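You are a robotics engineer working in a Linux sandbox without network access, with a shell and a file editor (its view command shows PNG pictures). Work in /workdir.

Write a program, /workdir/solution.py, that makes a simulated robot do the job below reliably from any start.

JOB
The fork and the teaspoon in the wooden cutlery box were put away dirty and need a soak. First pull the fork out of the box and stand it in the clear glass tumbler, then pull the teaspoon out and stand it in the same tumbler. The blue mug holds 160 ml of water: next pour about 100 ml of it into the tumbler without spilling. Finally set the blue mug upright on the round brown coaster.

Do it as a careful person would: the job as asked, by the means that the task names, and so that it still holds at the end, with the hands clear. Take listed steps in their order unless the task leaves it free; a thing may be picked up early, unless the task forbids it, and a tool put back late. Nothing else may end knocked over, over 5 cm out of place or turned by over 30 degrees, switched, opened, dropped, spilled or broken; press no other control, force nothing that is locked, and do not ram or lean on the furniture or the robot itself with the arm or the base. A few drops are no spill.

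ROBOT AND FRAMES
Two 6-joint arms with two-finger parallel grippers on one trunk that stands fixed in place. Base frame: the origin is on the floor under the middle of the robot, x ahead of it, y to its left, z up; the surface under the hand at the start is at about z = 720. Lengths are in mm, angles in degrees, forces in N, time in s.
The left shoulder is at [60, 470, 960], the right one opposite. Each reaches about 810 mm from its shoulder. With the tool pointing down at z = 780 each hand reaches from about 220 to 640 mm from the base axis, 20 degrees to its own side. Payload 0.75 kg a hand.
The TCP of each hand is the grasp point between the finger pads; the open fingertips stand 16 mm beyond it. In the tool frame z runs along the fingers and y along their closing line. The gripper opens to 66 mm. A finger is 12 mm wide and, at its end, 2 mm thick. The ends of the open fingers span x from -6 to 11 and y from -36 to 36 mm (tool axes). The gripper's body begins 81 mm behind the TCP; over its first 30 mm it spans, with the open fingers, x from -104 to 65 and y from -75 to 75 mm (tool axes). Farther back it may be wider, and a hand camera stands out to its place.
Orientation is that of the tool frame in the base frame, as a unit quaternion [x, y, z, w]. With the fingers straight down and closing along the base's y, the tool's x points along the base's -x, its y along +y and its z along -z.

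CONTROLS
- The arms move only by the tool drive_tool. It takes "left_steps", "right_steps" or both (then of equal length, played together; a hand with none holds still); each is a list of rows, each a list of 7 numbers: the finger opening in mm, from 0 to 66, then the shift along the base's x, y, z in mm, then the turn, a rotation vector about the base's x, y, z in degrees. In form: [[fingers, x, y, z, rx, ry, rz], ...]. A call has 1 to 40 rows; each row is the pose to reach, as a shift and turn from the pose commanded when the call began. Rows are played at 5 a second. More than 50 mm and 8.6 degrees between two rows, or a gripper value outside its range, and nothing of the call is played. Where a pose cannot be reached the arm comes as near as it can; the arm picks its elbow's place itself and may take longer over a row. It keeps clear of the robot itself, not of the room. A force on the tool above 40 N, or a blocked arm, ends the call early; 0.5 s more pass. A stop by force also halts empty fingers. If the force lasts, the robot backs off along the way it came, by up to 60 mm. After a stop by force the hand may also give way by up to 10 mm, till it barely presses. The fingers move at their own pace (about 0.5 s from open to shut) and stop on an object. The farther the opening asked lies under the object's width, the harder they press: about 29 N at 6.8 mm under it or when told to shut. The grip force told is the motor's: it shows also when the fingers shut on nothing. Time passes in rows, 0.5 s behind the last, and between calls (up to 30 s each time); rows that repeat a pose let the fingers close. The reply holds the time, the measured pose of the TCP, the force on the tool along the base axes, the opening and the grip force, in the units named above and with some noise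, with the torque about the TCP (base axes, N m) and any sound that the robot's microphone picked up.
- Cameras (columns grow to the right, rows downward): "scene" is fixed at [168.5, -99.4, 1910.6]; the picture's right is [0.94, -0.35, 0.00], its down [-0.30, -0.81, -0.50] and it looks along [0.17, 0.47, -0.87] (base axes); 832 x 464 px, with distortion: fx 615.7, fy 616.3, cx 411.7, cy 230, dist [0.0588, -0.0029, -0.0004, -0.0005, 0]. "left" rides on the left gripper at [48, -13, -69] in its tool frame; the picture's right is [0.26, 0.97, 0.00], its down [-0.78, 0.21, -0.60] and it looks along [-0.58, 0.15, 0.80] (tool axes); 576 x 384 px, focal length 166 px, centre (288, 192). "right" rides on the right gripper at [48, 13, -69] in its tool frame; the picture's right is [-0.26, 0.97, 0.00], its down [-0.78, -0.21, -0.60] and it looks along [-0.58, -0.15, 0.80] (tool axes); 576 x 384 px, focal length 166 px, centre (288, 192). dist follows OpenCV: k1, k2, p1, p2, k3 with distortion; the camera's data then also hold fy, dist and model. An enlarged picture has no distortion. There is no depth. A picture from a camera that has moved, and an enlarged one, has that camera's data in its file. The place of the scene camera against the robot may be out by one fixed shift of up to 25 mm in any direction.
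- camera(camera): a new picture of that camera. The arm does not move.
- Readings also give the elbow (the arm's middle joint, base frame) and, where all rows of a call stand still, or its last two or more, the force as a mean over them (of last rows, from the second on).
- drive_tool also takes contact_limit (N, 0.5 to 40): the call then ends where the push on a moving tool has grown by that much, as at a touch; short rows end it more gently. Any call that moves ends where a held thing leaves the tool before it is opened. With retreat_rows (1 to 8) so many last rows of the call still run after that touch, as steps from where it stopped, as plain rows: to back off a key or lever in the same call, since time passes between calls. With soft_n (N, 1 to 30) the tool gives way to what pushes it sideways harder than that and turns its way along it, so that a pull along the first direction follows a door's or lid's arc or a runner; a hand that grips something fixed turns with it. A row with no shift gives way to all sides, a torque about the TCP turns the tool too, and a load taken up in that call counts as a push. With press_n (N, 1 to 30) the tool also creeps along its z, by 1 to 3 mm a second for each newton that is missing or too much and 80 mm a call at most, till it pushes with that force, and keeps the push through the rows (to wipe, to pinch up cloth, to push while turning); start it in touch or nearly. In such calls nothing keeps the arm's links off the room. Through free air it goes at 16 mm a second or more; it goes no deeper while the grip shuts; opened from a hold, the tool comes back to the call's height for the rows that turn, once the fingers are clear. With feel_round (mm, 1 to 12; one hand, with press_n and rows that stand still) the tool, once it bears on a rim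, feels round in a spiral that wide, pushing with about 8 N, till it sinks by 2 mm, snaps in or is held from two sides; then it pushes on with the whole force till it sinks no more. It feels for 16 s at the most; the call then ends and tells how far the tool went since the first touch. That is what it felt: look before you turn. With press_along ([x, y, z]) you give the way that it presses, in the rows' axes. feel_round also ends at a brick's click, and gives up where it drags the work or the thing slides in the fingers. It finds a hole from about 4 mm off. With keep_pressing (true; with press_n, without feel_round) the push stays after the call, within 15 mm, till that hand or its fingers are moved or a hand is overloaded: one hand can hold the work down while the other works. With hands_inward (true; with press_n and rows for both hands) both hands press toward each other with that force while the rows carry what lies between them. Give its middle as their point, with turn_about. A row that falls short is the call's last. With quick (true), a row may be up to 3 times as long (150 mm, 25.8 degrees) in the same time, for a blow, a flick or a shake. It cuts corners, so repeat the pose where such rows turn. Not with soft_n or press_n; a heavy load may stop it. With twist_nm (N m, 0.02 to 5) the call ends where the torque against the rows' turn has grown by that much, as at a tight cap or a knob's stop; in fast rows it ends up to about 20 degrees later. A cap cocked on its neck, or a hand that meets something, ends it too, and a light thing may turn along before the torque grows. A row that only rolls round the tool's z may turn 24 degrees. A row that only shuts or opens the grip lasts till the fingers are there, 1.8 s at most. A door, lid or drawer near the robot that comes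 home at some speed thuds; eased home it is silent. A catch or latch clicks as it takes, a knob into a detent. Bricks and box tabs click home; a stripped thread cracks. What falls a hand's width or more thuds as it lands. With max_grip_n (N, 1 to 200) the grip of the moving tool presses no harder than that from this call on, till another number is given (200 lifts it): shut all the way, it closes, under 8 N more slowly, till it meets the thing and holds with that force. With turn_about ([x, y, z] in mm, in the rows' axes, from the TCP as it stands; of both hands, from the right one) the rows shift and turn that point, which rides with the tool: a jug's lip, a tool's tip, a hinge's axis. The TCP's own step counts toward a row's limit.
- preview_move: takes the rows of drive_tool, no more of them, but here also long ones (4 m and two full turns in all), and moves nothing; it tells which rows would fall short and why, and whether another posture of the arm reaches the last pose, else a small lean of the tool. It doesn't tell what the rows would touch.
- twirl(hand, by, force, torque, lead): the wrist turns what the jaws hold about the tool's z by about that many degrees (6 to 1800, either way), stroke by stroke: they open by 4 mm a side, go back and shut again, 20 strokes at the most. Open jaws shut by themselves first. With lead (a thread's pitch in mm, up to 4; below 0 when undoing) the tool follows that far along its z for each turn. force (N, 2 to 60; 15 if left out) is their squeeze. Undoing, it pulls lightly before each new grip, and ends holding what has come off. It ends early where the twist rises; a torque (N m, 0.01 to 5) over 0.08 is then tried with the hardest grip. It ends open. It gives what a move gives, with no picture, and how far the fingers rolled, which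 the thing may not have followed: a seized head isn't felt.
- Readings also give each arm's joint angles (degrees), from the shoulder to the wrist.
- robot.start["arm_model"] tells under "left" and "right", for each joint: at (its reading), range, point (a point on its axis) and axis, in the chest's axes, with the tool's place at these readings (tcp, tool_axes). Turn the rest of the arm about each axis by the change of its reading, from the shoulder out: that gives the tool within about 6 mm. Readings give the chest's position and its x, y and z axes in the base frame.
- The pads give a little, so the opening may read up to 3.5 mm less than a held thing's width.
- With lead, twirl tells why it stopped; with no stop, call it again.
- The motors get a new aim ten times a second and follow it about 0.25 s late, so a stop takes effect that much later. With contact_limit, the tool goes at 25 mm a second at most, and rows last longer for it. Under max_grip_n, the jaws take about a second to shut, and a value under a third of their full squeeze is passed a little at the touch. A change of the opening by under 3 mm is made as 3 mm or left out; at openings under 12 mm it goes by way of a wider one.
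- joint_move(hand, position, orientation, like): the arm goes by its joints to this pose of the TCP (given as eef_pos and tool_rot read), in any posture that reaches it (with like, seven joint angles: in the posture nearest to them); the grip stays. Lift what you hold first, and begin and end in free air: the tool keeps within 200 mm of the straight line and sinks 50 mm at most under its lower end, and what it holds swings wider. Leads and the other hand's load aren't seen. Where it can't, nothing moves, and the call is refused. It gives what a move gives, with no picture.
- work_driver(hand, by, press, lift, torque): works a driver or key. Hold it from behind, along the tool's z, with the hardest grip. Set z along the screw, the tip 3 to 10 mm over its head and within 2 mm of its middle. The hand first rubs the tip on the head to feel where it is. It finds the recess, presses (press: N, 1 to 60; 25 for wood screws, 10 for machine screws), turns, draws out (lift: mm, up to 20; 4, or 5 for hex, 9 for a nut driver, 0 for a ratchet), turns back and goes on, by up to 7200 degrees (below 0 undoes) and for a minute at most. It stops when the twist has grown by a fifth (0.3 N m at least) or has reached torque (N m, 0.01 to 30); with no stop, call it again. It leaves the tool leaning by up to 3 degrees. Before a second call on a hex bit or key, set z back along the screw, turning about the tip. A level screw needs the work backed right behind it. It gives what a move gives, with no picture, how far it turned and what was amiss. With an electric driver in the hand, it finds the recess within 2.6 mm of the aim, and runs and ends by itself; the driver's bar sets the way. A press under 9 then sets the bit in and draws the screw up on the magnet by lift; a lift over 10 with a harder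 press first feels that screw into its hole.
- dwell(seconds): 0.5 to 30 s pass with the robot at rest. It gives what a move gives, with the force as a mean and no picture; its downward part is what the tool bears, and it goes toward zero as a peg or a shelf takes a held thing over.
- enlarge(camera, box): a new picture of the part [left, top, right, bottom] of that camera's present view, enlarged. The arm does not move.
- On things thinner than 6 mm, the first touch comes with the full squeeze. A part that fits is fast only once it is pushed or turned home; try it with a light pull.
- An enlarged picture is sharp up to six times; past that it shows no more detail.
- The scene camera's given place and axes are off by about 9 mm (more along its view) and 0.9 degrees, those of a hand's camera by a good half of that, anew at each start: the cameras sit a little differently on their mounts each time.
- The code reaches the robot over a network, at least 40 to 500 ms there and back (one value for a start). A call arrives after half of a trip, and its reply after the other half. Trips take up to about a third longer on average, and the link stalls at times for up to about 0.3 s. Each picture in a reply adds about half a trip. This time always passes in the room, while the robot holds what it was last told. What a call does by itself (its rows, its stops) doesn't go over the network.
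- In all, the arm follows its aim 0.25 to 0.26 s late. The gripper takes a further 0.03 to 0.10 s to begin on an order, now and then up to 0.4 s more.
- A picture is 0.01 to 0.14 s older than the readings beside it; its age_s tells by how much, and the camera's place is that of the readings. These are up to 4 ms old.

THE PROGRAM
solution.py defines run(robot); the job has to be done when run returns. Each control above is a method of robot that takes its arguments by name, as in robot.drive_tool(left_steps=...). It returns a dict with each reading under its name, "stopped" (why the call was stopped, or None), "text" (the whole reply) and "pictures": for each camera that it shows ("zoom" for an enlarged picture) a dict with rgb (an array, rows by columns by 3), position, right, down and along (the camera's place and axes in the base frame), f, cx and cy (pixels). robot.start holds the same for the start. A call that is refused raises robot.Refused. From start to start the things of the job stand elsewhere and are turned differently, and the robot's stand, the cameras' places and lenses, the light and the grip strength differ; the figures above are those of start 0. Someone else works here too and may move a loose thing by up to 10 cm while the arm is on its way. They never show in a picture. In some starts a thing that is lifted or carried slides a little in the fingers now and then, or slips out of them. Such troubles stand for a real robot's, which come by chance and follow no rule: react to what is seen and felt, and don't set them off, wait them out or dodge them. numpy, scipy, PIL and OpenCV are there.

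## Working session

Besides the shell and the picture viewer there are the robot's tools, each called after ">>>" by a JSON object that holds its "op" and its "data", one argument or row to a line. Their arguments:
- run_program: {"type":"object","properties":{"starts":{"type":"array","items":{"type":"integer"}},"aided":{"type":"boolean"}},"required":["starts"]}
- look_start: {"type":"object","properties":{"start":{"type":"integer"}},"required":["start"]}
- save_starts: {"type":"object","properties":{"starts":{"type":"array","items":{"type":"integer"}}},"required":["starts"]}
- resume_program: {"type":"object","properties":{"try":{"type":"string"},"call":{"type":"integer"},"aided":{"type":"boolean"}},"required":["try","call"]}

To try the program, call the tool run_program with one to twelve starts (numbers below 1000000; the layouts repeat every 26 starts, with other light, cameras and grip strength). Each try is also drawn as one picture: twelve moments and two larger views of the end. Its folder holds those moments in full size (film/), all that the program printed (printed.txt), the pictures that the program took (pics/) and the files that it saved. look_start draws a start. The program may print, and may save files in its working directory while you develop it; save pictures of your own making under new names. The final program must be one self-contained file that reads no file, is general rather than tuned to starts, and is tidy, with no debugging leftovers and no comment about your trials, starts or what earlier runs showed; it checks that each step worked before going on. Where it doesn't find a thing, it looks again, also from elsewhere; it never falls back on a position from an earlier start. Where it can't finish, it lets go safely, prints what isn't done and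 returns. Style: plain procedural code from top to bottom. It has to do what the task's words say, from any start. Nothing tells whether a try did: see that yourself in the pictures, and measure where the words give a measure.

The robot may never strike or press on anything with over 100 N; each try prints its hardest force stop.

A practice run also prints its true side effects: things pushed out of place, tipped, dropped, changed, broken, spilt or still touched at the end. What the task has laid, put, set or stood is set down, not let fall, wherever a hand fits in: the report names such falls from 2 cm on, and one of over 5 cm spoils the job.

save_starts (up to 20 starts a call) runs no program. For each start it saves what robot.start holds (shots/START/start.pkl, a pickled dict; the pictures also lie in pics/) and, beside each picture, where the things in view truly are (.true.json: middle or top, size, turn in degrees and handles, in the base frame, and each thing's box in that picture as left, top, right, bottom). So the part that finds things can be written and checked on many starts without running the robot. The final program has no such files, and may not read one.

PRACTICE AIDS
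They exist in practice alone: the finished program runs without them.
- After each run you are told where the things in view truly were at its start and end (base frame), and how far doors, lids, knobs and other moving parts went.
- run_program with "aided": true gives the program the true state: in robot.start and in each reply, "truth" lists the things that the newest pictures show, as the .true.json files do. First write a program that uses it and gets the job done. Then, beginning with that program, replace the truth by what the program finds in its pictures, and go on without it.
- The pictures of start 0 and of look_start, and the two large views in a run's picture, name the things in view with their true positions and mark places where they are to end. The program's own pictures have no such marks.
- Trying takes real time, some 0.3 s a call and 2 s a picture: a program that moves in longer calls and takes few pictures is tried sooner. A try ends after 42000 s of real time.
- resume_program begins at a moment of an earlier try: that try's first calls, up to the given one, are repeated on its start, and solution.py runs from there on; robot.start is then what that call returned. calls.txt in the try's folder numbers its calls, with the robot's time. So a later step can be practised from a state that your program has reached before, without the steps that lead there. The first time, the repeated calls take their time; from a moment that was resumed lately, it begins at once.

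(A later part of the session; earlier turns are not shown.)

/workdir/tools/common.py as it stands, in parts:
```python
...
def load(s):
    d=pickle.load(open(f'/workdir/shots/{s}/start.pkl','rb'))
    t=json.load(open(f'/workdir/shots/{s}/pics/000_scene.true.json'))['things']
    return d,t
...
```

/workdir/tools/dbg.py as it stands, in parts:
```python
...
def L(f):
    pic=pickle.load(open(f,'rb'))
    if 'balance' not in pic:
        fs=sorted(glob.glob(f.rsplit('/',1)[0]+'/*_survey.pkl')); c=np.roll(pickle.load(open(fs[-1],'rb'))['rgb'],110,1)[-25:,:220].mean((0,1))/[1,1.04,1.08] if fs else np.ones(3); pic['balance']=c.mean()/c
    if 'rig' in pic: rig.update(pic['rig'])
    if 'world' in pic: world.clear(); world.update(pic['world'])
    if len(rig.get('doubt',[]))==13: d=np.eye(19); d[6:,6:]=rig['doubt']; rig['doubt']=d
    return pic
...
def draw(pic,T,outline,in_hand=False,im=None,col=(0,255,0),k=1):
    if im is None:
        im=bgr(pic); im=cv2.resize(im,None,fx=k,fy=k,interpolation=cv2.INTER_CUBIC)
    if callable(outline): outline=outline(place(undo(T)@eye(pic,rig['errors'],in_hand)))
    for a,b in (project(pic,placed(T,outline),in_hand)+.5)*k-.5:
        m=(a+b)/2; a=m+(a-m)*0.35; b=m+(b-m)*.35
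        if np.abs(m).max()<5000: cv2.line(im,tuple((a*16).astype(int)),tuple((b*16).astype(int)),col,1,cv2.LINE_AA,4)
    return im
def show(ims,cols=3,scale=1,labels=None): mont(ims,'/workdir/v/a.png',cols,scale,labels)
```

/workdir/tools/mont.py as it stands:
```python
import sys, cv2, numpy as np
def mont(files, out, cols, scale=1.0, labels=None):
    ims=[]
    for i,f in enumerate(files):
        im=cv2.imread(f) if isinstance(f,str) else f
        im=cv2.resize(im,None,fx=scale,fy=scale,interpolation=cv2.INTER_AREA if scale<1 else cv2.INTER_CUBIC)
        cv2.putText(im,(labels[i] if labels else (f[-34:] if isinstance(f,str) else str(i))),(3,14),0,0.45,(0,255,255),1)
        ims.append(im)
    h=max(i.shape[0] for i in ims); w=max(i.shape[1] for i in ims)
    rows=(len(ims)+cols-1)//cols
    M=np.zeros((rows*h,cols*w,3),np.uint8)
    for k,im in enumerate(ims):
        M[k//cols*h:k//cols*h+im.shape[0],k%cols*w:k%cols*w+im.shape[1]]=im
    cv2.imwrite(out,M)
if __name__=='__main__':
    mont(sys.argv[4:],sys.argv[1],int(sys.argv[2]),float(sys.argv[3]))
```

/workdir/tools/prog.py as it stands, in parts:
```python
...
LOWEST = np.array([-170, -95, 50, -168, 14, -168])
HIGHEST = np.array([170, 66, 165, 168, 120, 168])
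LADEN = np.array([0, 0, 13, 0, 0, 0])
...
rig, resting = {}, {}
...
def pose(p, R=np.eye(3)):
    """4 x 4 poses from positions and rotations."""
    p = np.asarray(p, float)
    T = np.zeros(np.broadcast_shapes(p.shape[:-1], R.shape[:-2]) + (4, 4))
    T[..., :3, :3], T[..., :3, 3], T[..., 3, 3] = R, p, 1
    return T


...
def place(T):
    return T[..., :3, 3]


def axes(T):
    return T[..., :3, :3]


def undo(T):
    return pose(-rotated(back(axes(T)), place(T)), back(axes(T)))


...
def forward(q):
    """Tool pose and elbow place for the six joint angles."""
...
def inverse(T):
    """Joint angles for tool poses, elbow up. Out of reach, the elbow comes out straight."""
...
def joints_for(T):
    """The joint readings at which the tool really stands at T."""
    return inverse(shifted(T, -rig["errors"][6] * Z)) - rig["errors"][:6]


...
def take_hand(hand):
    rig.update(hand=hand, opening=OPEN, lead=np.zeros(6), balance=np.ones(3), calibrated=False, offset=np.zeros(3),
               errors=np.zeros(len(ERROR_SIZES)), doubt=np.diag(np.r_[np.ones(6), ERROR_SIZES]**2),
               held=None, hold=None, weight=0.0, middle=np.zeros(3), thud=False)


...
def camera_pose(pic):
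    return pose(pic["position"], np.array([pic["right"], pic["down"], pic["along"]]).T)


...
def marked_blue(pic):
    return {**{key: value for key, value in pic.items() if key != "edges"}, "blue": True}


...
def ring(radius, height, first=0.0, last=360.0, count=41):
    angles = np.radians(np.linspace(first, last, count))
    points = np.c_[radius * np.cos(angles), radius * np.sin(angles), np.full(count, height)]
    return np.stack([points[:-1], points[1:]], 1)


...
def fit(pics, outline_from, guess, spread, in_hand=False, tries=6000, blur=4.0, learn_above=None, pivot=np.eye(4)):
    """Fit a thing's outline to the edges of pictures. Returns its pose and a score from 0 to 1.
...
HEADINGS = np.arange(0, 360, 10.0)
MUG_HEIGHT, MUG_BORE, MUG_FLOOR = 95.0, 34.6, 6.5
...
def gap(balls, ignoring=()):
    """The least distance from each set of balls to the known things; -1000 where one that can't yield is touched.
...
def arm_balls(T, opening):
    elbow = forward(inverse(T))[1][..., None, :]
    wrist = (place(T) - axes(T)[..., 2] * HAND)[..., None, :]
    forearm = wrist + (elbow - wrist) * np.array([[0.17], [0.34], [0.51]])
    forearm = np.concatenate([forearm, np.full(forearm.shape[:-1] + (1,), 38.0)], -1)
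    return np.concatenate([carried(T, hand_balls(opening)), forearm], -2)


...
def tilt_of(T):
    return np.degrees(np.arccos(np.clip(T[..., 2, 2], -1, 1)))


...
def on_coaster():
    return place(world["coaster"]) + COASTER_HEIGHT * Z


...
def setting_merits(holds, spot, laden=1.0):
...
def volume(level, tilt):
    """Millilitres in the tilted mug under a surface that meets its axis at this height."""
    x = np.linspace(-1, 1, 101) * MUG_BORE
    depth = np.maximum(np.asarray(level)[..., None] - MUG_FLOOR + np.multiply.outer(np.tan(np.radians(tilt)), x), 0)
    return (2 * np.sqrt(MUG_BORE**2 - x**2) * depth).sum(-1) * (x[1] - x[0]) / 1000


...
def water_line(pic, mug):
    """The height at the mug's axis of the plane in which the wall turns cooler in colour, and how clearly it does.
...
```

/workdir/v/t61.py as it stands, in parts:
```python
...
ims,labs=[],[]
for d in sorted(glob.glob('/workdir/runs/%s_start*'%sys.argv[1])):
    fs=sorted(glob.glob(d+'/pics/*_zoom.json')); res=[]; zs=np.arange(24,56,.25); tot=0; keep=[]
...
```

>>> {"op": "run_program", "data": {
  "starts": [182,165,166,167,168,171,172,174,175,176,177,206]
}}

```text
start 182: the program ran to its end; ended at 441 s after 220 calls; force stops 0; side effects: none; picture: runs/057_start182/film.png
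truly, at the start (base frame, mm): fork middle [621.0, 496.0, 804.0], turned 96.0 degrees; tumbler middle [307.0, 390.0, 766.0], turned -58.0 degrees; teaspoon middle [669.0, 487.0, 784.0], turned -86.0 degrees; mug middle [272.0, 622.0, 767.0], turned 57.0 degrees; coaster middle [447.0, 511.0, 723.0], turned 102.0 degrees; kettle lid middle [416.0, 215.0, 935.0], turned to -0.0 degrees (shut 0.0, open 82.0); kettle middle [394.0, 200.0, 835.0], turned -145.0 degrees; kettle switch middle [332.0, 156.0, 757.0], turned to -0.0 degrees (shut 0.0, open 14.0); kettle base middle [418.0, 217.0, 730.0], turned -85.0 degrees; lid middle [448.0, 777.0, 873.0], turned -75.0 degrees; cutlery box middle [646.0, 475.0, 767.0], turned -85.0 degrees; coffee jar middle [448.0, 777.0, 801.0], turned -75.0 degrees; sugar bowl lid middle [596.0, 751.0, 796.0], turned -65.0 degrees
truly, at the end (base frame, mm): fork middle [336.0, 383.0, 809.0], turned -23.0 degrees; tumbler middle [307.0, 391.0, 766.0], turned -58.0 degrees; teaspoon middle [292.0, 396.0, 788.0], turned -50.0 degrees; mug middle [454.0, 498.0, 773.0], turned -51.0 degrees; coaster middle [447.0, 511.0, 723.0], turned 102.0 degrees; kettle lid middle [416.0, 215.0, 935.0], turned to -0.0 degrees (shut 0.0, open 82.0); lid middle [448.0, 777.0, 873.0], turned -75.0 degrees; kettle middle [394.0, 200.0, 835.0], turned -145.0 degrees
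truly, parts that move: kettle lid turns from 0 (shut) to 82 (open) degrees: -0 at the start, -0 to -0 on the way, -0 at the end; kettle switch turns from 0 (shut) to 14 (open) degrees: -0 at the start, -0 to -0 on the way, -0 at the end
The job is done: about 101 ml were poured.

start 165: the program ran to its end; ended at 348 s after 191 calls; force stops 0; side effects: none; picture: runs/057_start165/film.png
truly, at the start (base frame, mm): fork middle [569.0, -257.0, 804.0], turned 86.0 degrees; tumbler middle [241.0, -202.0, 766.0], turned 38.0 degrees; teaspoon middle [615.0, -274.0, 784.0], turned -95.0 degrees; mug middle [242.0, -25.0, 767.0], turned -87.0 degrees; coaster middle [405.0, -92.0, 723.0], turned 108.0 degrees; kettle lid middle [325.0, -455.0, 935.0], turned to -0.0 degrees (shut 0.0, open 82.0); lid middle [443.0, 48.0, 873.0], turned -84.0 degrees; kettle middle [301.0, -467.0, 835.0], turned -154.0 degrees; coffee jar middle [443.0, 48.0, 801.0], turned -84.0 degrees; lid middle [482.0, 186.0, 930.0], turned -94.0 degrees; mug middle [301.0, 170.0, 767.0], turned -94.0 degrees; kettle base middle [328.0, -453.0, 730.0], turned -94.0 degrees; water bottle middle [482.0, 186.0, 826.0], turned -94.0 degrees; sugar bowl lid middle [585.0, -1.0, 796.0], turned -74.0 degrees; sugar bowl middle [585.0, -1.0, 752.0], turned -74.0 degrees; lid middle [606.0, 158.0, 827.0], turned -89.0 degrees
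truly, at the end (base frame, mm): fork middle [226.0, -229.0, 809.0], turned -109.0 degrees; tumbler middle [241.0, -202.0, 766.0], turned 38.0 degrees; teaspoon middle [243.0, -189.0, 788.0], turned -79.0 degrees; mug middle [410.0, -109.0, 773.0], turned -80.0 degrees; coaster middle [405.0, -91.0, 723.0], turned 108.0 degrees; kettle lid middle [325.0, -455.0, 935.0], turned to -0.0 degrees (shut 0.0, open 82.0); kettle middle [301.0, -467.0, 835.0], turned -154.0 degrees; lid middle [482.0, 186.0, 930.0], turned -94.0 degrees; kettle base middle [328.0, -453.0, 730.0], turned -94.0 degrees
truly, parts that move: kettle lid turns from 0 (shut) to 82 (open) degrees: -0 at the start, -0 to -0 on the way, -0 at the end; kettle switch turns from 0 (shut) to 14 (open) degrees: -0 at the start, -0 to -0 on the way, -0 at the end
The job is done: about 100 ml were poured.

start 166: the program ran to its end; ended at 439 s after 190 calls; force stops 0; side effects: none; picture: runs/057_start166/film.png
truly, at the start (base frame, mm): fork middle [607.0, -203.0, 804.0], turned 96.0 degrees; tumbler middle [317.0, -188.0, 766.0], turned 103.0 degrees; teaspoon middle [655.0, -211.0, 784.0], turned -85.0 degrees; mug middle [316.0, 29.0, 767.0], turned 105.0 degrees; coaster middle [493.0, -166.0, 723.0], turned -6.0 degrees; lid middle [431.0, 76.0, 873.0], turned -74.0 degrees; lid middle [445.0, 219.0, 930.0], turned -84.0 degrees; coffee jar middle [431.0, 76.0, 801.0], turned -74.0 degrees; kettle lid middle [402.0, -451.0, 935.0], turned to -0.0 degrees (shut 0.0, open 82.0); mug middle [269.0, 172.0, 767.0], turned -84.0 degrees; water bottle middle [445.0, 219.0, 826.0], turned -84.0 degrees; sugar bowl lid middle [579.0, 52.0, 796.0], turned -64.0 degrees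; lid middle [572.0, 212.0, 827.0], turned -79.0 degrees; kettle middle [380.0, -466.0, 835.0], turned -144.0 degrees; sugar bowl middle [579.0, 52.0, 752.0], turned -64.0 degrees
truly, at the end (base frame, mm): fork middle [298.0, -212.0, 809.0], turned -121.0 degrees; tumbler middle [317.0, -188.0, 766.0], turned 103.0 degrees; teaspoon middle [322.0, -175.0, 788.0], turned -86.0 degrees; mug middle [506.0, -152.0, 773.0], turned 44.0 degrees; coaster middle [493.0, -166.0, 723.0], turned -6.0 degrees; kettle lid middle [402.0, -451.0, 935.0], turned to -0.0 degrees (shut 0.0, open 82.0); kettle middle [380.0, -466.0, 835.0], turned -144.0 degrees; lid middle [445.0, 219.0, 930.0], turned -84.0 degrees; kettle base middle [404.0, -448.0, 730.0], turned -84.0 degrees; water bottle middle [445.0, 219.0, 826.0], turned -84.0 degrees
truly, parts that move: kettle lid turns from 0 (shut) to 82 (open) degrees: -0 at the start, -0 to -0 on the way, -0 at the end; kettle switch turns from 0 (shut) to 14 (open) degrees: -0 at the start, -0 to -0 on the way, -0 at the end
The job is done: about 106 ml were poured.

start 167: the program ran to its end; ended at 350 s after 198 calls; force stops 0; side effects: none; picture: runs/057_start167/film.png
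truly, at the start (base frame, mm): fork middle [525.0, -279.0, 804.0], turned 84.0 degrees; tumbler middle [216.0, -238.0, 766.0], turned 104.0 degrees; teaspoon middle [570.0, -297.0, 784.0], turned -98.0 degrees; mug middle [252.0, -29.0, 767.0], turned -125.0 degrees; coaster middle [406.0, -230.0, 723.0], turned 82.0 degrees; kettle base middle [277.0, -446.0, 730.0], turned -96.0 degrees; mug middle [275.0, 159.0, 767.0], turned -96.0 degrees; kettle switch middle [527.0, -550.0, 784.0], turned to -0.0 degrees (shut 0.0, open 14.0); kettle middle [495.0, -651.0, 806.0], turned 64.0 degrees; kettle lid middle [478.0, -728.0, 874.0], turned to -0.0 degrees (shut 0.0, open 82.0); lid middle [457.0, 167.0, 930.0], turned -96.0 degrees; water bottle middle [457.0, 167.0, 826.0], turned -96.0 degrees; cutlery box middle [545.0, -305.0, 767.0], turned -96.0 degrees
truly, at the end (base frame, mm): fork middle [234.0, -264.0, 810.0], turned -74.0 degrees; tumbler middle [216.0, -238.0, 766.0], turned 104.0 degrees; teaspoon middle [211.0, -224.0, 788.0], turned -91.0 degrees; mug middle [424.0, -226.0, 773.0], turned 12.0 degrees; coaster middle [406.0, -230.0, 723.0], turned 82.0 degrees; lid middle [457.0, 167.0, 930.0], turned -96.0 degrees; kettle base middle [277.0, -446.0, 730.0], turned -96.0 degrees; kettle lid middle [478.0, -728.0, 874.0], turned to -0.0 degrees (shut 0.0, open 82.0); kettle switch middle [527.0, -550.0, 784.0], turned to -0.0 degrees (shut 0.0, open 14.0); kettle middle [495.0, -651.0, 806.0], turned 64.0 degrees
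truly, parts that move: kettle switch turns from 0 (shut) to 14 (open) degrees: -0 at the start, -0 to -0 on the way, -0 at the end; kettle lid turns from 0 (shut) to 82 (open) degrees: -0 at the start, -0 to -0 on the way, -0 at the end
The job is done: about 105 ml were poured.

start 168: the program ran to its end; ended at 350 s after 201 calls; force stops 0; side effects: none; picture: runs/057_start168/film.png
truly, at the start (base frame, mm): fork middle [586.0, -267.0, 804.0], turned 89.0 degrees; tumbler middle [328.0, -230.0, 766.0], turned 102.0 degrees; teaspoon middle [633.0, -282.0, 784.0], turned -93.0 degrees; mug middle [268.0, -56.0, 767.0], turned -98.0 degrees; coaster middle [430.0, -89.0, 723.0], turned -106.0 degrees; kettle lid middle [352.0, -411.0, 935.0], turned to -0.0 degrees (shut 0.0, open 82.0); lid middle [448.0, 33.0, 873.0], turned -81.0 degrees; lid middle [481.0, 172.0, 930.0], turned -91.0 degrees; kettle middle [329.0, -424.0, 835.0], turned -151.0 degrees; coffee jar middle [448.0, 33.0, 801.0], turned -81.0 degrees; mug middle [301.0, 148.0, 767.0], turned -91.0 degrees; water bottle middle [481.0, 172.0, 826.0], turned -91.0 degrees; kettle base middle [355.0, -409.0, 730.0], turned -91.0 degrees; sugar bowl lid middle [592.0, -11.0, 796.0], turned -71.0 degrees; lid middle [606.0, 149.0, 827.0], turned -86.0 degrees; sugar bowl middle [592.0, -11.0, 752.0], turned -71.0 degrees
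truly, at the end (base frame, mm): fork middle [308.0, -255.0, 811.0], turned -108.0 degrees; tumbler middle [328.0, -229.0, 766.0], turned 102.0 degrees; teaspoon middle [324.0, -217.0, 787.0], turned -60.0 degrees; mug middle [446.0, -95.0, 773.0], turned -18.0 degrees; coaster middle [430.0, -89.0, 723.0], turned -106.0 degrees; kettle lid middle [352.0, -411.0, 935.0], turned to -0.0 degrees (shut 0.0, open 82.0); kettle middle [329.0, -424.0, 835.0], turned -151.0 degrees; lid middle [481.0, 172.0, 930.0], turned -91.0 degrees; kettle base middle [355.0, -409.0, 730.0], turned -91.0 degrees
truly, parts that move: kettle lid turns from 0 (shut) to 82 (open) degrees: -0 at the start, -0 to -0 on the way, -0 at the end; kettle switch turns from 0 (shut) to 14 (open) degrees: -0 at the start, -0 to -0 on the way, -0 at the end
The job is done: about 97 ml were poured.

start 171: the program ran to its end; ended at 564 s after 356 calls; force stops 0; side effects: coaster tipped; mug tipped; spilled 159 ml or g; coaster was pushed out of place; mug was dropped, not set down; something was spilt; picture: runs/057_start171/film.png
truly, at the start (base frame, mm): fork middle [592.0, -247.0, 804.0], turned 96.0 degrees; tumbler middle [265.0, -221.0, 766.0], turned -77.0 degrees; teaspoon middle [640.0, -255.0, 784.0], turned -86.0 degrees; mug middle [250.0, -77.0, 767.0], turned -96.0 degrees; coaster middle [403.0, -97.0, 723.0], turned 112.0 degrees; kettle lid middle [379.0, -431.0, 935.0], turned to -0.0 degrees (shut 0.0, open 82.0); lid middle [417.0, 33.0, 873.0], turned -74.0 degrees; lid middle [433.0, 176.0, 930.0], turned -84.0 degrees; kettle middle [357.0, -446.0, 835.0], turned -144.0 degrees; coffee jar middle [417.0, 33.0, 801.0], turned -74.0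 degrees; mug middle [257.0, 130.0, 767.0], turned -84.0 degrees; water bottle middle [433.0, 176.0, 826.0], turned -84.0 degrees; kettle switch middle [295.0, -490.0, 757.0], turned to -0.0 degrees (shut 0.0, open 14.0); kettle base middle [381.0, -429.0, 730.0], turned -84.0 degrees; sugar bowl lid middle [565.0, 8.0, 796.0], turned -64.0 degrees; lid middle [559.0, 168.0, 827.0], turned -79.0 degrees
truly, at the end (base frame, mm): 
truly, parts that move: kettle lid turns from 0 (shut) to 82 (open) degrees: -0 at the start, -0 to -0 on the way, -0 at the end; kettle switch turns from 0 (shut) to 14 (open) degrees: -0 at the start, -0 to -0 on the way, -0 at the end
Trying again: a move ended early: stopped in row 10 (right hand): the held thing left the tool; the commanded pose is now the measured one.
Trying again: the mug was not found.
Trying again: the mug was not found.
Trying again: the mug was not found.
Trying again: the mug was not found.
Stopping, since the mug was not found. Not done: pour the water, set the mug on the coaster, check the result.

start 172: the program ran to its end; ended at 406 s after 209 calls; force stops 0; side effects: none; picture: runs/057_start172/film.png
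truly, at the start (base frame, mm): fork middle [582.0, -214.0, 804.0], turned 92.0 degrees; tumbler middle [270.0, -119.0, 766.0], turned 79.0 degrees; teaspoon middle [630.0, -226.0, 784.0], turned -90.0 degrees; mug middle [278.0, 25.0, 767.0], turned 21.0 degrees; coaster middle [428.0, -67.0, 723.0], turned 100.0 degrees; lid middle [428.0, 78.0, 873.0], turned -78.0 degrees; coffee jar middle [428.0, 78.0, 801.0], turned -78.0 degrees; lid middle [455.0, 219.0, 930.0], turned -88.0 degrees; kettle lid middle [358.0, -427.0, 935.0], turned to -0.0 degrees (shut 0.0, open 82.0); water bottle middle [455.0, 219.0, 826.0], turned -88.0 degrees; sugar bowl lid middle [575.0, 42.0, 796.0], turned -68.0 degrees; mug middle [275.0, 186.0, 767.0], turned -88.0 degrees; sugar bowl middle [575.0, 42.0, 752.0], turned -68.0 degrees; lid middle [580.0, 203.0, 827.0], turned -83.0 degrees; tea tin middle [580.0, 203.0, 776.0], turned -83.0 degrees; kettle middle [335.0, -441.0, 835.0], turned -148.0 degrees
truly, at the end (base frame, mm): fork middle [243.0, -131.0, 809.0], turned -167.0 degrees; tumbler middle [270.0, -119.0, 766.0], turned 79.0 degrees; teaspoon middle [285.0, -122.0, 789.0], turned 139.0 degrees; mug middle [446.0, -77.0, 773.0], turned -31.0 degrees; coaster middle [428.0, -66.0, 723.0], turned 100.0 degrees; kettle lid middle [358.0, -427.0, 935.0], turned to -0.0 degrees (shut 0.0, open 82.0); kettle middle [335.0, -441.0, 835.0], turned -148.0 degrees; lid middle [455.0, 219.0, 930.0], turned -88.0 degrees; kettle base middle [360.0, -425.0, 730.0], turned -88.0 degrees; water bottle middle [455.0, 219.0, 826.0], turned -88.0 degrees
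truly, parts that move: kettle lid turns from 0 (shut) to 82 (open) degrees: -0 at the start, -0 to -0 on the way, -0 at the end; kettle switch turns from 0 (shut) to 14 (open) degrees: -0 at the start, -0 to -0 on the way, -0 at the end
Stopping, since the teaspoon is no longer seen in the tumbler. Not done: check the result.

start 174: the program ran to its end; ended at 375 s after 211 calls; force stops 0; side effects: none; picture: runs/057_start174/film.png
truly, at the start (base frame, mm): fork middle [569.0, -249.0, 804.0], turned 87.0 degrees; tumbler middle [223.0, -219.0, 766.0], turned 33.0 degrees; teaspoon middle [615.0, -265.0, 784.0], turned -94.0 degrees; mug middle [309.0, -33.0, 767.0], turned -20.0 degrees; coaster middle [440.0, -241.0, 723.0], turned -130.0 degrees; kettle lid middle [329.0, -429.0, 935.0], turned to -0.0 degrees (shut 0.0, open 82.0); lid middle [438.0, 54.0, 873.0], turned -83.0 degrees; coffee jar middle [438.0, 54.0, 801.0], turned -83.0 degrees; lid middle [475.0, 192.0, 930.0], turned -93.0 degrees; mug middle [294.0, 174.0, 767.0], turned -93.0 degrees; kettle middle [305.0, -441.0, 835.0], turned -153.0 degrees; water bottle middle [475.0, 192.0, 826.0], turned -93.0 degrees; sugar bowl lid middle [581.0, 7.0, 796.0], turned -73.0 degrees; sugar bowl middle [581.0, 7.0, 752.0], turned -73.0 degrees; kettle base middle [332.0, -427.0, 730.0], turned -93.0 degrees; lid middle [599.0, 166.0, 827.0], turned -88.0 degrees
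truly, at the end (base frame, mm): fork middle [209.0, -246.0, 809.0], turned -125.0 degrees; tumbler middle [223.0, -219.0, 766.0], turned 33.0 degrees; teaspoon middle [228.0, -206.0, 788.0], turned -128.0 degrees; mug middle [456.0, -236.0, 773.0], turned 21.0 degrees; coaster middle [440.0, -241.0, 723.0], turned -130.0 degrees; kettle lid middle [329.0, -429.0, 935.0], turned to -0.0 degrees (shut 0.0, open 82.0); kettle middle [305.0, -441.0, 835.0], turned -153.0 degrees; kettle switch middle [237.0, -475.0, 757.0], turned to -0.0 degrees (shut 0.0, open 14.0); lid middle [475.0, 192.0, 930.0], turned -93.0 degrees; kettle base middle [332.0, -427.0, 730.0], turned -93.0 degrees
truly, parts that move: kettle lid turns from 0 (shut) to 82 (open) degrees: -0 at the start, -0 to -0 on the way, -0 at the end; kettle switch turns from 0 (shut) to 14 (open) degrees: -0 at the start, -0 to -0 on the way, -0 at the end
Trying again: the teaspoon went past the tumbler.
The job is done: about 99 ml were poured.

start 175: the program ran to its end; ended at 372 s after 197 calls; force stops 0; side effects: none; picture: runs/057_start175/film.png
truly, at the start (base frame, mm): fork middle [562.0, -269.0, 804.0], turned 85.0 degrees; tumbler middle [272.0, -227.0, 766.0], turned -75.0 degrees; teaspoon middle [608.0, -286.0, 784.0], turned -96.0 degrees; mug middle [248.0, -57.0, 767.0], turned -15.0 degrees; coaster middle [440.0, -171.0, 723.0], turned -38.0 degrees; kettle lid middle [317.0, -430.0, 935.0], turned to -0.0 degrees (shut 0.0, open 82.0); lid middle [443.0, 39.0, 873.0], turned -85.0 degrees; coffee jar middle [443.0, 39.0, 801.0], turned -85.0 degrees; lid middle [485.0, 176.0, 930.0], turned -95.0 degrees; mug middle [303.0, 163.0, 767.0], turned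 -95.0 degrees; kettle middle [293.0, -441.0, 835.0], turned -155.0 degrees; water bottle middle [485.0, 176.0, 826.0], turned -95.0 degrees; sugar bowl lid middle [584.0, -13.0, 796.0], turned -75.0 degrees; kettle base middle [320.0, -428.0, 730.0], turned -95.0 degrees; lid middle [607.0, 145.0, 827.0], turned -90.0 degrees; sugar bowl middle [584.0, -13.0, 752.0], turned -75.0 degrees
truly, at the end (base frame, mm): fork middle [246.0, -242.0, 808.0], turned -154.0 degrees; tumbler middle [272.0, -227.0, 766.0], turned -75.0 degrees; teaspoon middle [281.0, -215.0, 788.0], turned -152.0 degrees; mug middle [458.0, -171.0, 773.0], turned 3.0 degrees; coaster middle [440.0, -170.0, 723.0], turned -38.0 degrees; kettle lid middle [317.0, -430.0, 935.0], turned to -0.0 degrees (shut 0.0, open 82.0); kettle middle [293.0, -441.0, 835.0], turned -155.0 degrees; lid middle [485.0, 176.0, 930.0], turned -95.0 degrees; kettle base middle [320.0, -428.0, 730.0], turned -95.0 degrees
truly, parts that move: kettle lid turns from 0 (shut) to 82 (open) degrees: -0 at the start, -0 to -0 on the way, -0 at the end; kettle switch turns from 0 (shut) to 14 (open) degrees: -0 at the start, -0 to -0 on the way, -0 at the end
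Trying again: there is no free way for the arm.
The job is done: about 96 ml were poured.

start 176: the program ran to its end; ended at 353 s after 189 calls; force stops 0; side effects: none; picture: runs/057_start176/film.png
truly, at the start (base frame, mm): fork middle [589.0, -177.0, 804.0], turned 88.0 degrees; tumbler middle [414.0, -244.0, 766.0], turned 5.0 degrees; teaspoon middle [636.0, -193.0, 784.0], turned -94.0 degrees; mug middle [277.0, -26.0, 767.0], turned -74.0 degrees; coaster middle [447.0, -37.0, 723.0], turned -140.0 degrees; lid middle [454.0, 124.0, 873.0], turned -82.0 degrees; coffee jar middle [454.0, 124.0, 801.0], turned -82.0 degrees; lid middle [489.0, 263.0, 930.0], turned -92.0 degrees; kettle lid middle [349.0, -439.0, 935.0], turned to -0.0 degrees (shut 0.0, open 82.0); mug middle [308.0, 242.0, 767.0], turned -92.0 degrees; water bottle middle [489.0, 263.0, 826.0], turned -92.0 degrees; sugar bowl lid middle [598.0, 79.0, 796.0], turned -72.0 degrees; sugar bowl middle [598.0, 79.0, 752.0], turned -72.0 degrees; lid middle [614.0, 238.0, 827.0], turned -87.0 degrees; kettle middle [326.0, -451.0, 835.0], turned -152.0 degrees; tea tin middle [614.0, 238.0, 776.0], turned -87.0 degrees
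truly, at the end (base frame, mm): fork middle [384.0, -240.0, 809.0], turned 179.0 degrees; tumbler middle [414.0, -244.0, 766.0], turned 5.0 degrees; teaspoon middle [424.0, -229.0, 789.0], turned -82.0 degrees; mug middle [459.0, -53.0, 773.0], turned -52.0 degrees; coaster middle [447.0, -37.0, 723.0], turned -140.0 degrees; kettle lid middle [349.0, -439.0, 935.0], turned to -0.0 degrees (shut 0.0, open 82.0); kettle middle [326.0, -451.0, 835.0], turned -152.0 degrees; lid middle [489.0, 263.0, 930.0], turned -92.0 degrees; kettle base middle [352.0, -437.0, 730.0], turned -92.0 degrees; mug middle [308.0, 242.0, 767.0], turned -92.0 degrees; water bottle middle [489.0, 263.0, 826.0], turned -92.0 degrees
truly, parts that move: kettle lid turns from 0 (shut) to 82 (open) degrees: -0 at the start, -0 to -0 on the way, -0 at the end; kettle switch turns from 0 (shut) to 14 (open) degrees: -0 at the start, -0 to -0 on the way, -0 at the end
The job is done: about 109 ml were poured.

start 177: the program ran to its end; ended at 384 s after 194 calls; force stops 0; side effects: none; picture: runs/057_start177/film.png
truly, at the start (base frame, mm): fork middle [588.0, -177.0, 804.0], turned 96.0 degrees; tumbler middle [239.0, -173.0, 766.0], turned -172.0 degrees; teaspoon middle [636.0, -186.0, 784.0], turned -85.0 degrees; mug middle [257.0, 60.0, 767.0], turned 112.0 degrees; coaster middle [455.0, -149.0, 723.0], turned 45.0 degrees; kettle lid middle [377.0, -379.0, 935.0], turned to -0.0 degrees (shut 0.0, open 82.0); lid middle [412.0, 103.0, 873.0], turned -74.0 degrees; kettle middle [355.0, -394.0, 835.0], turned -144.0 degrees; coffee jar middle [412.0, 103.0, 801.0], turned -74.0 degrees; kettle switch middle [294.0, -439.0, 757.0], turned to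 -0.0 degrees (shut 0.0, open 14.0); kettle base middle [380.0, -377.0, 730.0], turned -84.0 degrees; mug middle [251.0, 199.0, 767.0], turned -84.0 degrees; water bottle middle [427.0, 246.0, 826.0], turned -84.0 degrees; sugar bowl lid middle [560.0, 79.0, 796.0], turned -64.0 degrees; cutlery box middle [613.0, -198.0, 767.0], turned -84.0 degrees; lid middle [553.0, 239.0, 827.0], turned -79.0 degrees
truly, at the end (base frame, mm): fork middle [264.0, -155.0, 808.0], turned 39.0 degrees; tumbler middle [239.0, -173.0, 766.0], turned -172.0 degrees; teaspoon middle [226.0, -155.0, 796.0], turned -96.0 degrees; mug middle [466.0, -135.0, 773.0], turned 50.0 degrees; coaster middle [455.0, -149.0, 723.0], turned 46.0 degrees; kettle lid middle [377.0, -379.0, 935.0], turned to -0.0 degrees (shut 0.0, open 82.0); lid middle [427.0, 246.0, 930.0], turned -84.0 degrees; kettle middle [355.0, -394.0, 835.0], turned -144.0 degrees; kettle switch middle [294.0, -439.0, 757.0], turned to -0.0 degrees (shut 0.0, open 14.0); water bottle middle [427.0, 246.0, 826.0], turned -84.0 degrees; kettle base middle [380.0, -377.0, 730.0], turned -84.0 degrees
truly, parts that move: kettle lid turns from 0 (shut) to 82 (open) degrees: -0 at the start, -0 to -0 on the way, -0 at the end; kettle switch turns from 0 (shut) to 14 (open) degrees: -0 at the start, -0 to -0 on the way, -0 at the end
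The job is done: about 99 ml were poured.

start 206: the program ran to its end; ended at 632 s after 349 calls; force stops 0; side effects: none; picture: runs/057_start206/film.png
truly, at the start (base frame, mm): fork middle [609.0, -156.0, 804.0], turned 90.0 degrees; tumbler middle [339.0, -121.0, 766.0], turned 136.0 degrees; teaspoon middle [656.0, -170.0, 784.0], turned -92.0 degrees; mug middle [269.0, 114.0, 767.0], turned -86.0 degrees; coaster middle [479.0, 24.0, 723.0], turned 177.0 degrees; kettle lid middle [378.0, -316.0, 935.0], turned to -0.0 degrees (shut 0.0, open 82.0); lid middle [463.0, 140.0, 873.0], turned -80.0 degrees; kettle middle [355.0, -328.0, 835.0], turned -150.0 degrees; lid middle [493.0, 280.0, 930.0], turned -90.0 degrees; coffee jar middle [463.0, 140.0, 801.0], turned -80.0 degrees; mug middle [313.0, 253.0, 767.0], turned -90.0 degrees; kettle switch middle [289.0, -366.0, 757.0], turned to -0.0 degrees (shut 0.0, open 14.0); kettle base middle [381.0, -314.0, 730.0], turned -90.0 degrees; water bottle middle [493.0, 280.0, 826.0], turned -90.0 degrees; sugar bowl lid middle [608.0, 100.0, 796.0], turned -70.0 degrees
truly, at the end (base frame, mm): fork middle [324.0, -149.0, 808.0], turned -129.0 degrees; tumbler middle [339.0, -120.0, 766.0], turned 136.0 degrees; teaspoon middle [351.0, -116.0, 787.0], turned -171.0 degrees; mug middle [484.0, 40.0, 773.0], turned 66.0 degrees; coaster middle [479.0, 24.0, 723.0], turned 177.0 degrees; kettle lid middle [378.0, -316.0, 935.0], turned to -0.0 degrees (shut 0.0, open 82.0); lid middle [493.0, 280.0, 930.0], turned -90.0 degrees; kettle middle [355.0, -328.0, 835.0], turned -150.0 degrees; mug middle [313.0, 253.0, 767.0], turned -90.0 degrees; water bottle middle [493.0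, 280.0, 826.0], turned -90.0 degrees; kettle base middle [381.0, -314.0, 730.0], turned -90.0 degrees; lid middle [463.0, 140.0, 873.0], turned -80.0 degrees
truly, parts that move: kettle lid turns from 0 (shut) to 82 (open) degrees: -0 at the start, -0 to -0 on the way, -0 at the end; kettle switch turns from 0 (shut) to 14 (open) degrees: -0 at the start, -0 to -0 on the way, -0 at the end
Trying again: there is no room to set the mug down.
Trying again: there is no room to set the mug down.
Trying again: there is no room to set the mug down.
The job is done: about 104 ml were poured.
```

```bash
cd /workdir; awk '{printf "%s:%s%.0f ", $1, substr($4,1,2), $2}' runs/057_start171/calls.txt | tr ' ' '\n' | sed -n 135,165p | tr '\n' ' '; python3 - <<'E'
import cv2,numpy as np,glob,json
d='/workdir/runs/057_start171/'
calls=[l.split() for l in open(d+'calls.txt')]; en=[c for c in calls if c[3]=='enlarge']
fs=sorted(glob.glob(d+'pics/*_zoom.png')); T=[]
for c,f in zip(en,fs):
    if 134<=int(c[0])<=162:
        print(c[0],c[1],json.load(open(f[:-3]+'json'))['position']); T.append(cv2.putText(cv2.resize(cv2.imread(f),(384,256)),c[0]+' '+c[1],(5,20),0,.6,(0,255,255)))
T=T[:8]+[0*T[0]]*(8-len(T))
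cv2.imwrite('/workdir/v/a.png',np.vstack([np.hstack(T[:4]),np.hstack(T[4:])]))
E
```

```text
135:dr246 136:dw247 137:en247 138:dr251 139:dr252 140:dr253 141:dr255 142:dw256 143:en256 144:dr259 145:dr262 146:dw263 147:en263 148:dr266 149:dr268 150:dr272 151:dw273 152:en273 153:dw274 154:ca274 155:dr281 156:dw282 157:en282 158:dw284 159:ca284 160:dr293 161:dr294 162:dw295 163:en295 164:dw297 165:ca297 134 241.1 [202.5, -160.8, 999.9]
137 247.1 [241.6, -110.9, 923.3]
143 256.2 [242.3, -109.8, 853.8]
147 263.2 [243.8, -109.6, 880.0]
152 272.9 [257.3, -145.4, 1027.8]
157 282.3 [228.9, -153.9, 1026.0]
```

View /workdir/v/a.png

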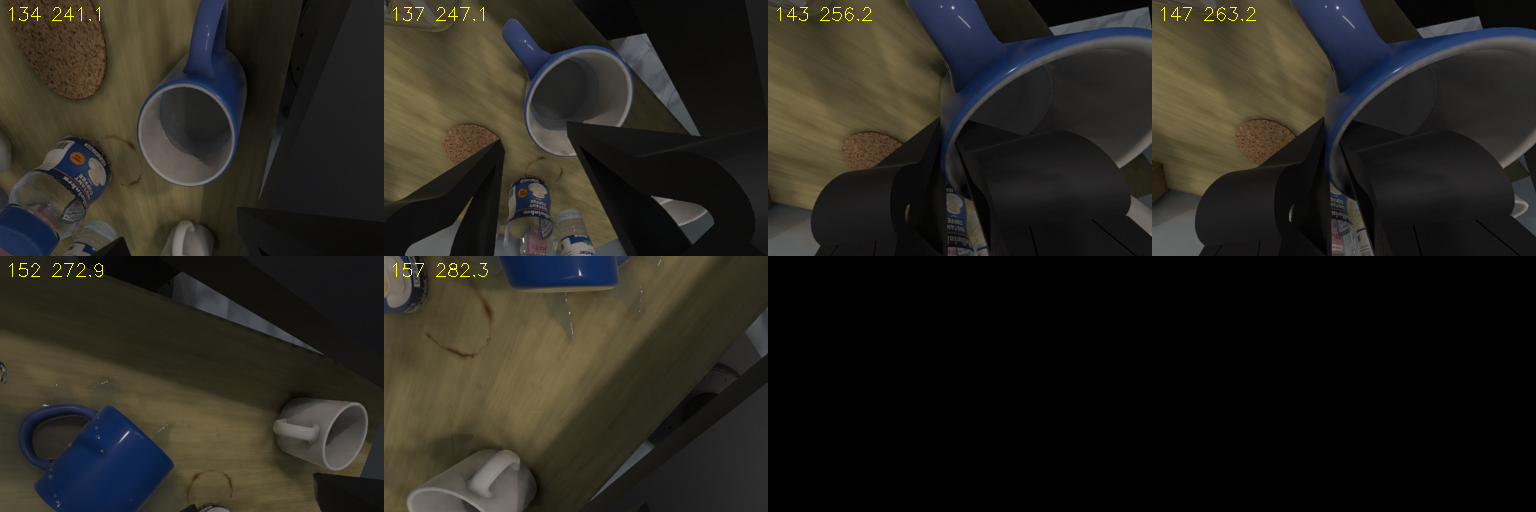

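```bash
cd /workdir && sed -i "s/^for d in sorted(glob.glob('\/workdir\/runs\/%s_start\*'%sys.argv\[1\])):/for d in [d for d in sorted(glob.glob('\/workdir\/runs\/%s_start*'%sys.argv[1])) if 'pour the water' not in open(d+'\/printed.txt').read()]:/" v/t61.py && python3 v/t61.py 057 | sed 's/fit [0-9.]* z [0-9.]* //g'; ls runs/057_start171/film; python3 - <<'E'
import sys; sys.path.insert(0,'/workdir/tools')
from dbg import *
prog.note=lambda *a:None
for n in (64,65,70,71):
    p=L(glob.glob('/workdir/runs/056_start180/%d_*.pkl'%n)[0]); h=undo(p['T'])
    m,paths=setting_merits(h[None],on_coaster(),.4); q=joints_for(paths[0])
    room=np.minimum(q[:,:3]-LOWEST-.4*LADEN,HIGHEST-q[:,:3]).min(1); r2=np.minimum(q[:,2:]-LOWEST,HIGHEST-q[:,2:]).min(1); i=np.minimum(room,r2).min(1).argmax()
    print(n,rig['hand'],'slant %.1f'%(180-tilt_of(h)),'merit',m.max().round(),'best-reach heading',HEADINGS[i],'room',room[i],r2[i],'gap',gap(arm_balls(paths[0,i],30),['mug']))
print(LOWEST,LADEN)
fs=sorted(glob.glob('/workdir/runs/057_start171/film/*'))
cv2.imwrite('/workdir/v/b.png',cv2.imread('/workdir/runs/057_start171/film.png')[200:600])
E
```

```text
165 ['(0.55) 103 ml', '(0.39) 133 ml'] e: about 100 ml were poured.
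166 ['(0.55) 94 ml', '(0.74) 109 ml'] e: about 106 ml were poured.
167 ['(0.46) 126 ml', '(0.53) 108 ml'] e: about 105 ml were poured.
168 ['(0.61) 98 ml', '(0.61) 86 ml'] ne: about 97 ml were poured.
172 ['(0.43) 144 ml', '(0.50) 113 ml']  Not done: check the result.
174 ['(0.56) 88 ml', '(0.47) 86 ml'] ne: about 99 ml were poured.
175 ['(0.55) 96 ml', '(0.53) 92 ml'] ne: about 96 ml were poured.
176 ['(0.47) 107 ml', '(0.58) 103 ml'] e: about 109 ml were poured.
177 ['(0.66) 105 ml', '(0.56) 100 ml'] ne: about 99 ml were poured.
182 ['(0.60) 107 ml', '(0.71) 105 ml'] e: about 101 ml were poured.
206 ['(0.51) 64 ml', '(0.64) 103 ml'] e: about 104 ml were poured.
00_0s.png
01_24s.png
02_48s.png
03_80s.png
04_106s.png
05_138s.png
06_172s.png
07_217s.png
08_274s.png
09_369s.png
10_460s.png
11_564s.png
64 left slant 19.8 merit 5.0 best-reach heading 70.0 room [123.1  16.5   7.3 156.9  37.1  17.4] [123.1  16.5  13.7 156.9  37.1  18.3] gap [    5.  -1000.  -1000.     30.1]
65 left slant 13.4 merit -760.0 best-reach heading 60.0 room [122.5  13.9   0.3 161.   46.7  22.9] [122.5  13.9   7.  161.   46.7  23.5] gap [   12.3 -1000.  -1000.     43. ]
70 left slant 20.9 merit 26.0 best-reach heading 280.0 room [122.4  18.   10.5 157.8  33.6  20.2] [122.4  18.   16.8 157.8  33.6  21.1] gap [    4.6 -1000.  -1000.     32.4]
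71 left slant 21.0 merit 26.0 best-reach heading 280.0 room [122.6  18.   10.3 157.3  33.8  20.6] [122.6  18.   16.7 157.3  33.8  21.6] gap [    4.4 -1000.  -1000.     32.3]
[-170  -95   50 -168   14 -168] [ 0  0 13  0  0  0]
```

View /workdir/v/b.png

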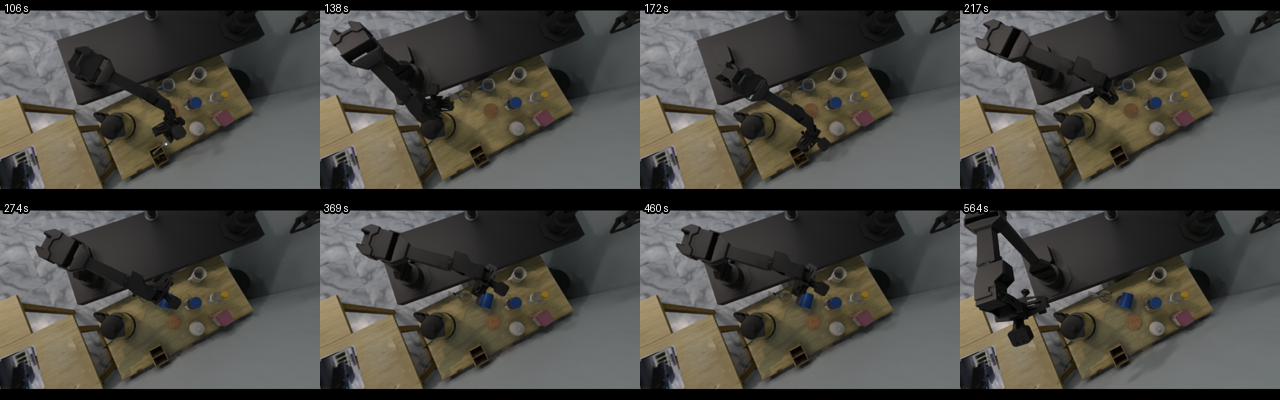

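```bash
cd /workdir && cat > v/t69.py <<'E'
"t69.py RUN_start: mug water from the last mug picture of a final run"
import sys,json; sys.path.insert(0,'/workdir/tools')
from dbg import *
take_hand('right'); rig['opening']=66; ims=[]
for a in sys.argv[1:]:
    d='/workdir/runs/'+a; fs=sorted(glob.glob(d+'/pics/*_zoom.json')); f=fs[-5]
    j=json.load(open(f)); j['rgb']=cv2.imread(f[:-4]+'png')[:,:,::-1]
    w=json.load(open(d+'/pics/000_right.json')) if 0 else None
    lens=pickle.load(open(glob.glob('/workdir/runs/054_start132/85_*.pkl')[0],'rb'))['lens']
    q=inverse(camera_pose(j)@undo(lens)); p=dict(j,joints=q,balance=np.ones(3),lens=undo(forward(q)[0])@camera_pose(j)); rig['lens']=p['lens']
    C=camera_pose(j); ray=axes(C)@[(288-j['cx'])/j['f'],(192-j['cy'])/j['f'],1]
    g=pose(place(C)+ray*(778-C[2,3])/ray[2]-50*Z)
    T,s=fit([marked_blue(p)],mug_outline,g,[7,7,10,3,3,.01],tries=30000,pivot=pose(70*Z))
    lv,c=water_line(p,T); print(a,'fit %.2f level %.1f clear %.3f left %.0f ml'%(s,lv,c,volume(lv,0)))
    ims+=[draw(p,T,ring(MUG_BORE,lv,count=41),col=(0,0,255)),cv2.imread(fs[-1][:-4]+'png')]
show(ims,4,.6)
E
python3 - <<'E'
import re
s=open('/workdir/v/t69.py').read().replace("f=fs[-5]","f=fs[-9 if 'no longer' in open(d+'/printed.txt').read() else -5]")
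open('/workdir/v/t69.py','w').write(s)
E
python3 v/t69.py 057_start172 057_start177
```

```text
057_start172 fit 0.76 level 11.2 clear 0.054 left 18 ml
057_start177 fit 0.77 level 21.0 clear 0.048 left 54 ml
```

View /workdir/v/a.png

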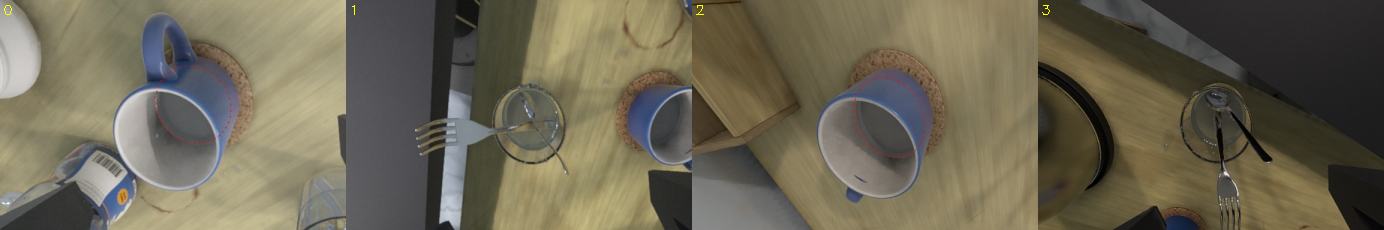

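```bash
cd /workdir; awk '{printf "%s:%s%.1f ", $1, substr($4,1,2), $2-p; p=$2}' runs/057_start172/calls.txt | tr ' ' '\n' | sed -n 142,182p | tr '\n' ' '; python3 - <<'E'
import cv2,numpy as np,glob,json
d='/workdir/runs/057_start172/'
calls=[l.split() for l in open(d+'calls.txt')]; en=[c for c in calls if c[3]=='enlarge']
fs=sorted(glob.glob(d+'pics/*_zoom.png')); T=[]
for c,f in list(zip(en,fs))[-20:-9]:
    print(c[0],f[-12:-9],end='; '); T.append(cv2.putText(cv2.resize(cv2.imread(f),(336,224)),c[0],(5,20),0,.6,(0,255,255)))
T=T+[0*T[0]]
cv2.imwrite('/workdir/v/a.png',np.vstack([np.hstack(T[i:i+4]) for i in(0,4,8)]))
E
```

```text
142:dw1.1 143:en0.2 144:dr3.1 145:dr2.7 146:dw1.1 147:en0.2 148:dr9.4 149:dr4.5 150:dw1.2 151:en0.2 152:dr4.5 153:dw1.2 154:en0.1 155:dr4.6 156:dw1.2 157:en0.1 158:dr4.6 159:dw1.2 160:en0.1 161:dw1.3 162:en0.2 163:dr5.3 164:dw1.2 165:en0.1 166:dr1.8 167:dr4.1 168:dw1.2 169:en0.2 170:dr3.9 171:dr8.8 172:dr5.8 173:dw1.2 174:en0.1 175:dr5.0 176:dw1.1 177:en0.2 178:dw1.3 179:en0.2 180:dr1.9 181:dr2.6 182:dr2.7 147 178; 151 183; 154 186; 157 190; 160 193; 162 195; 165 198; 169 203; 174 209; 177 212; 179 214; 
```

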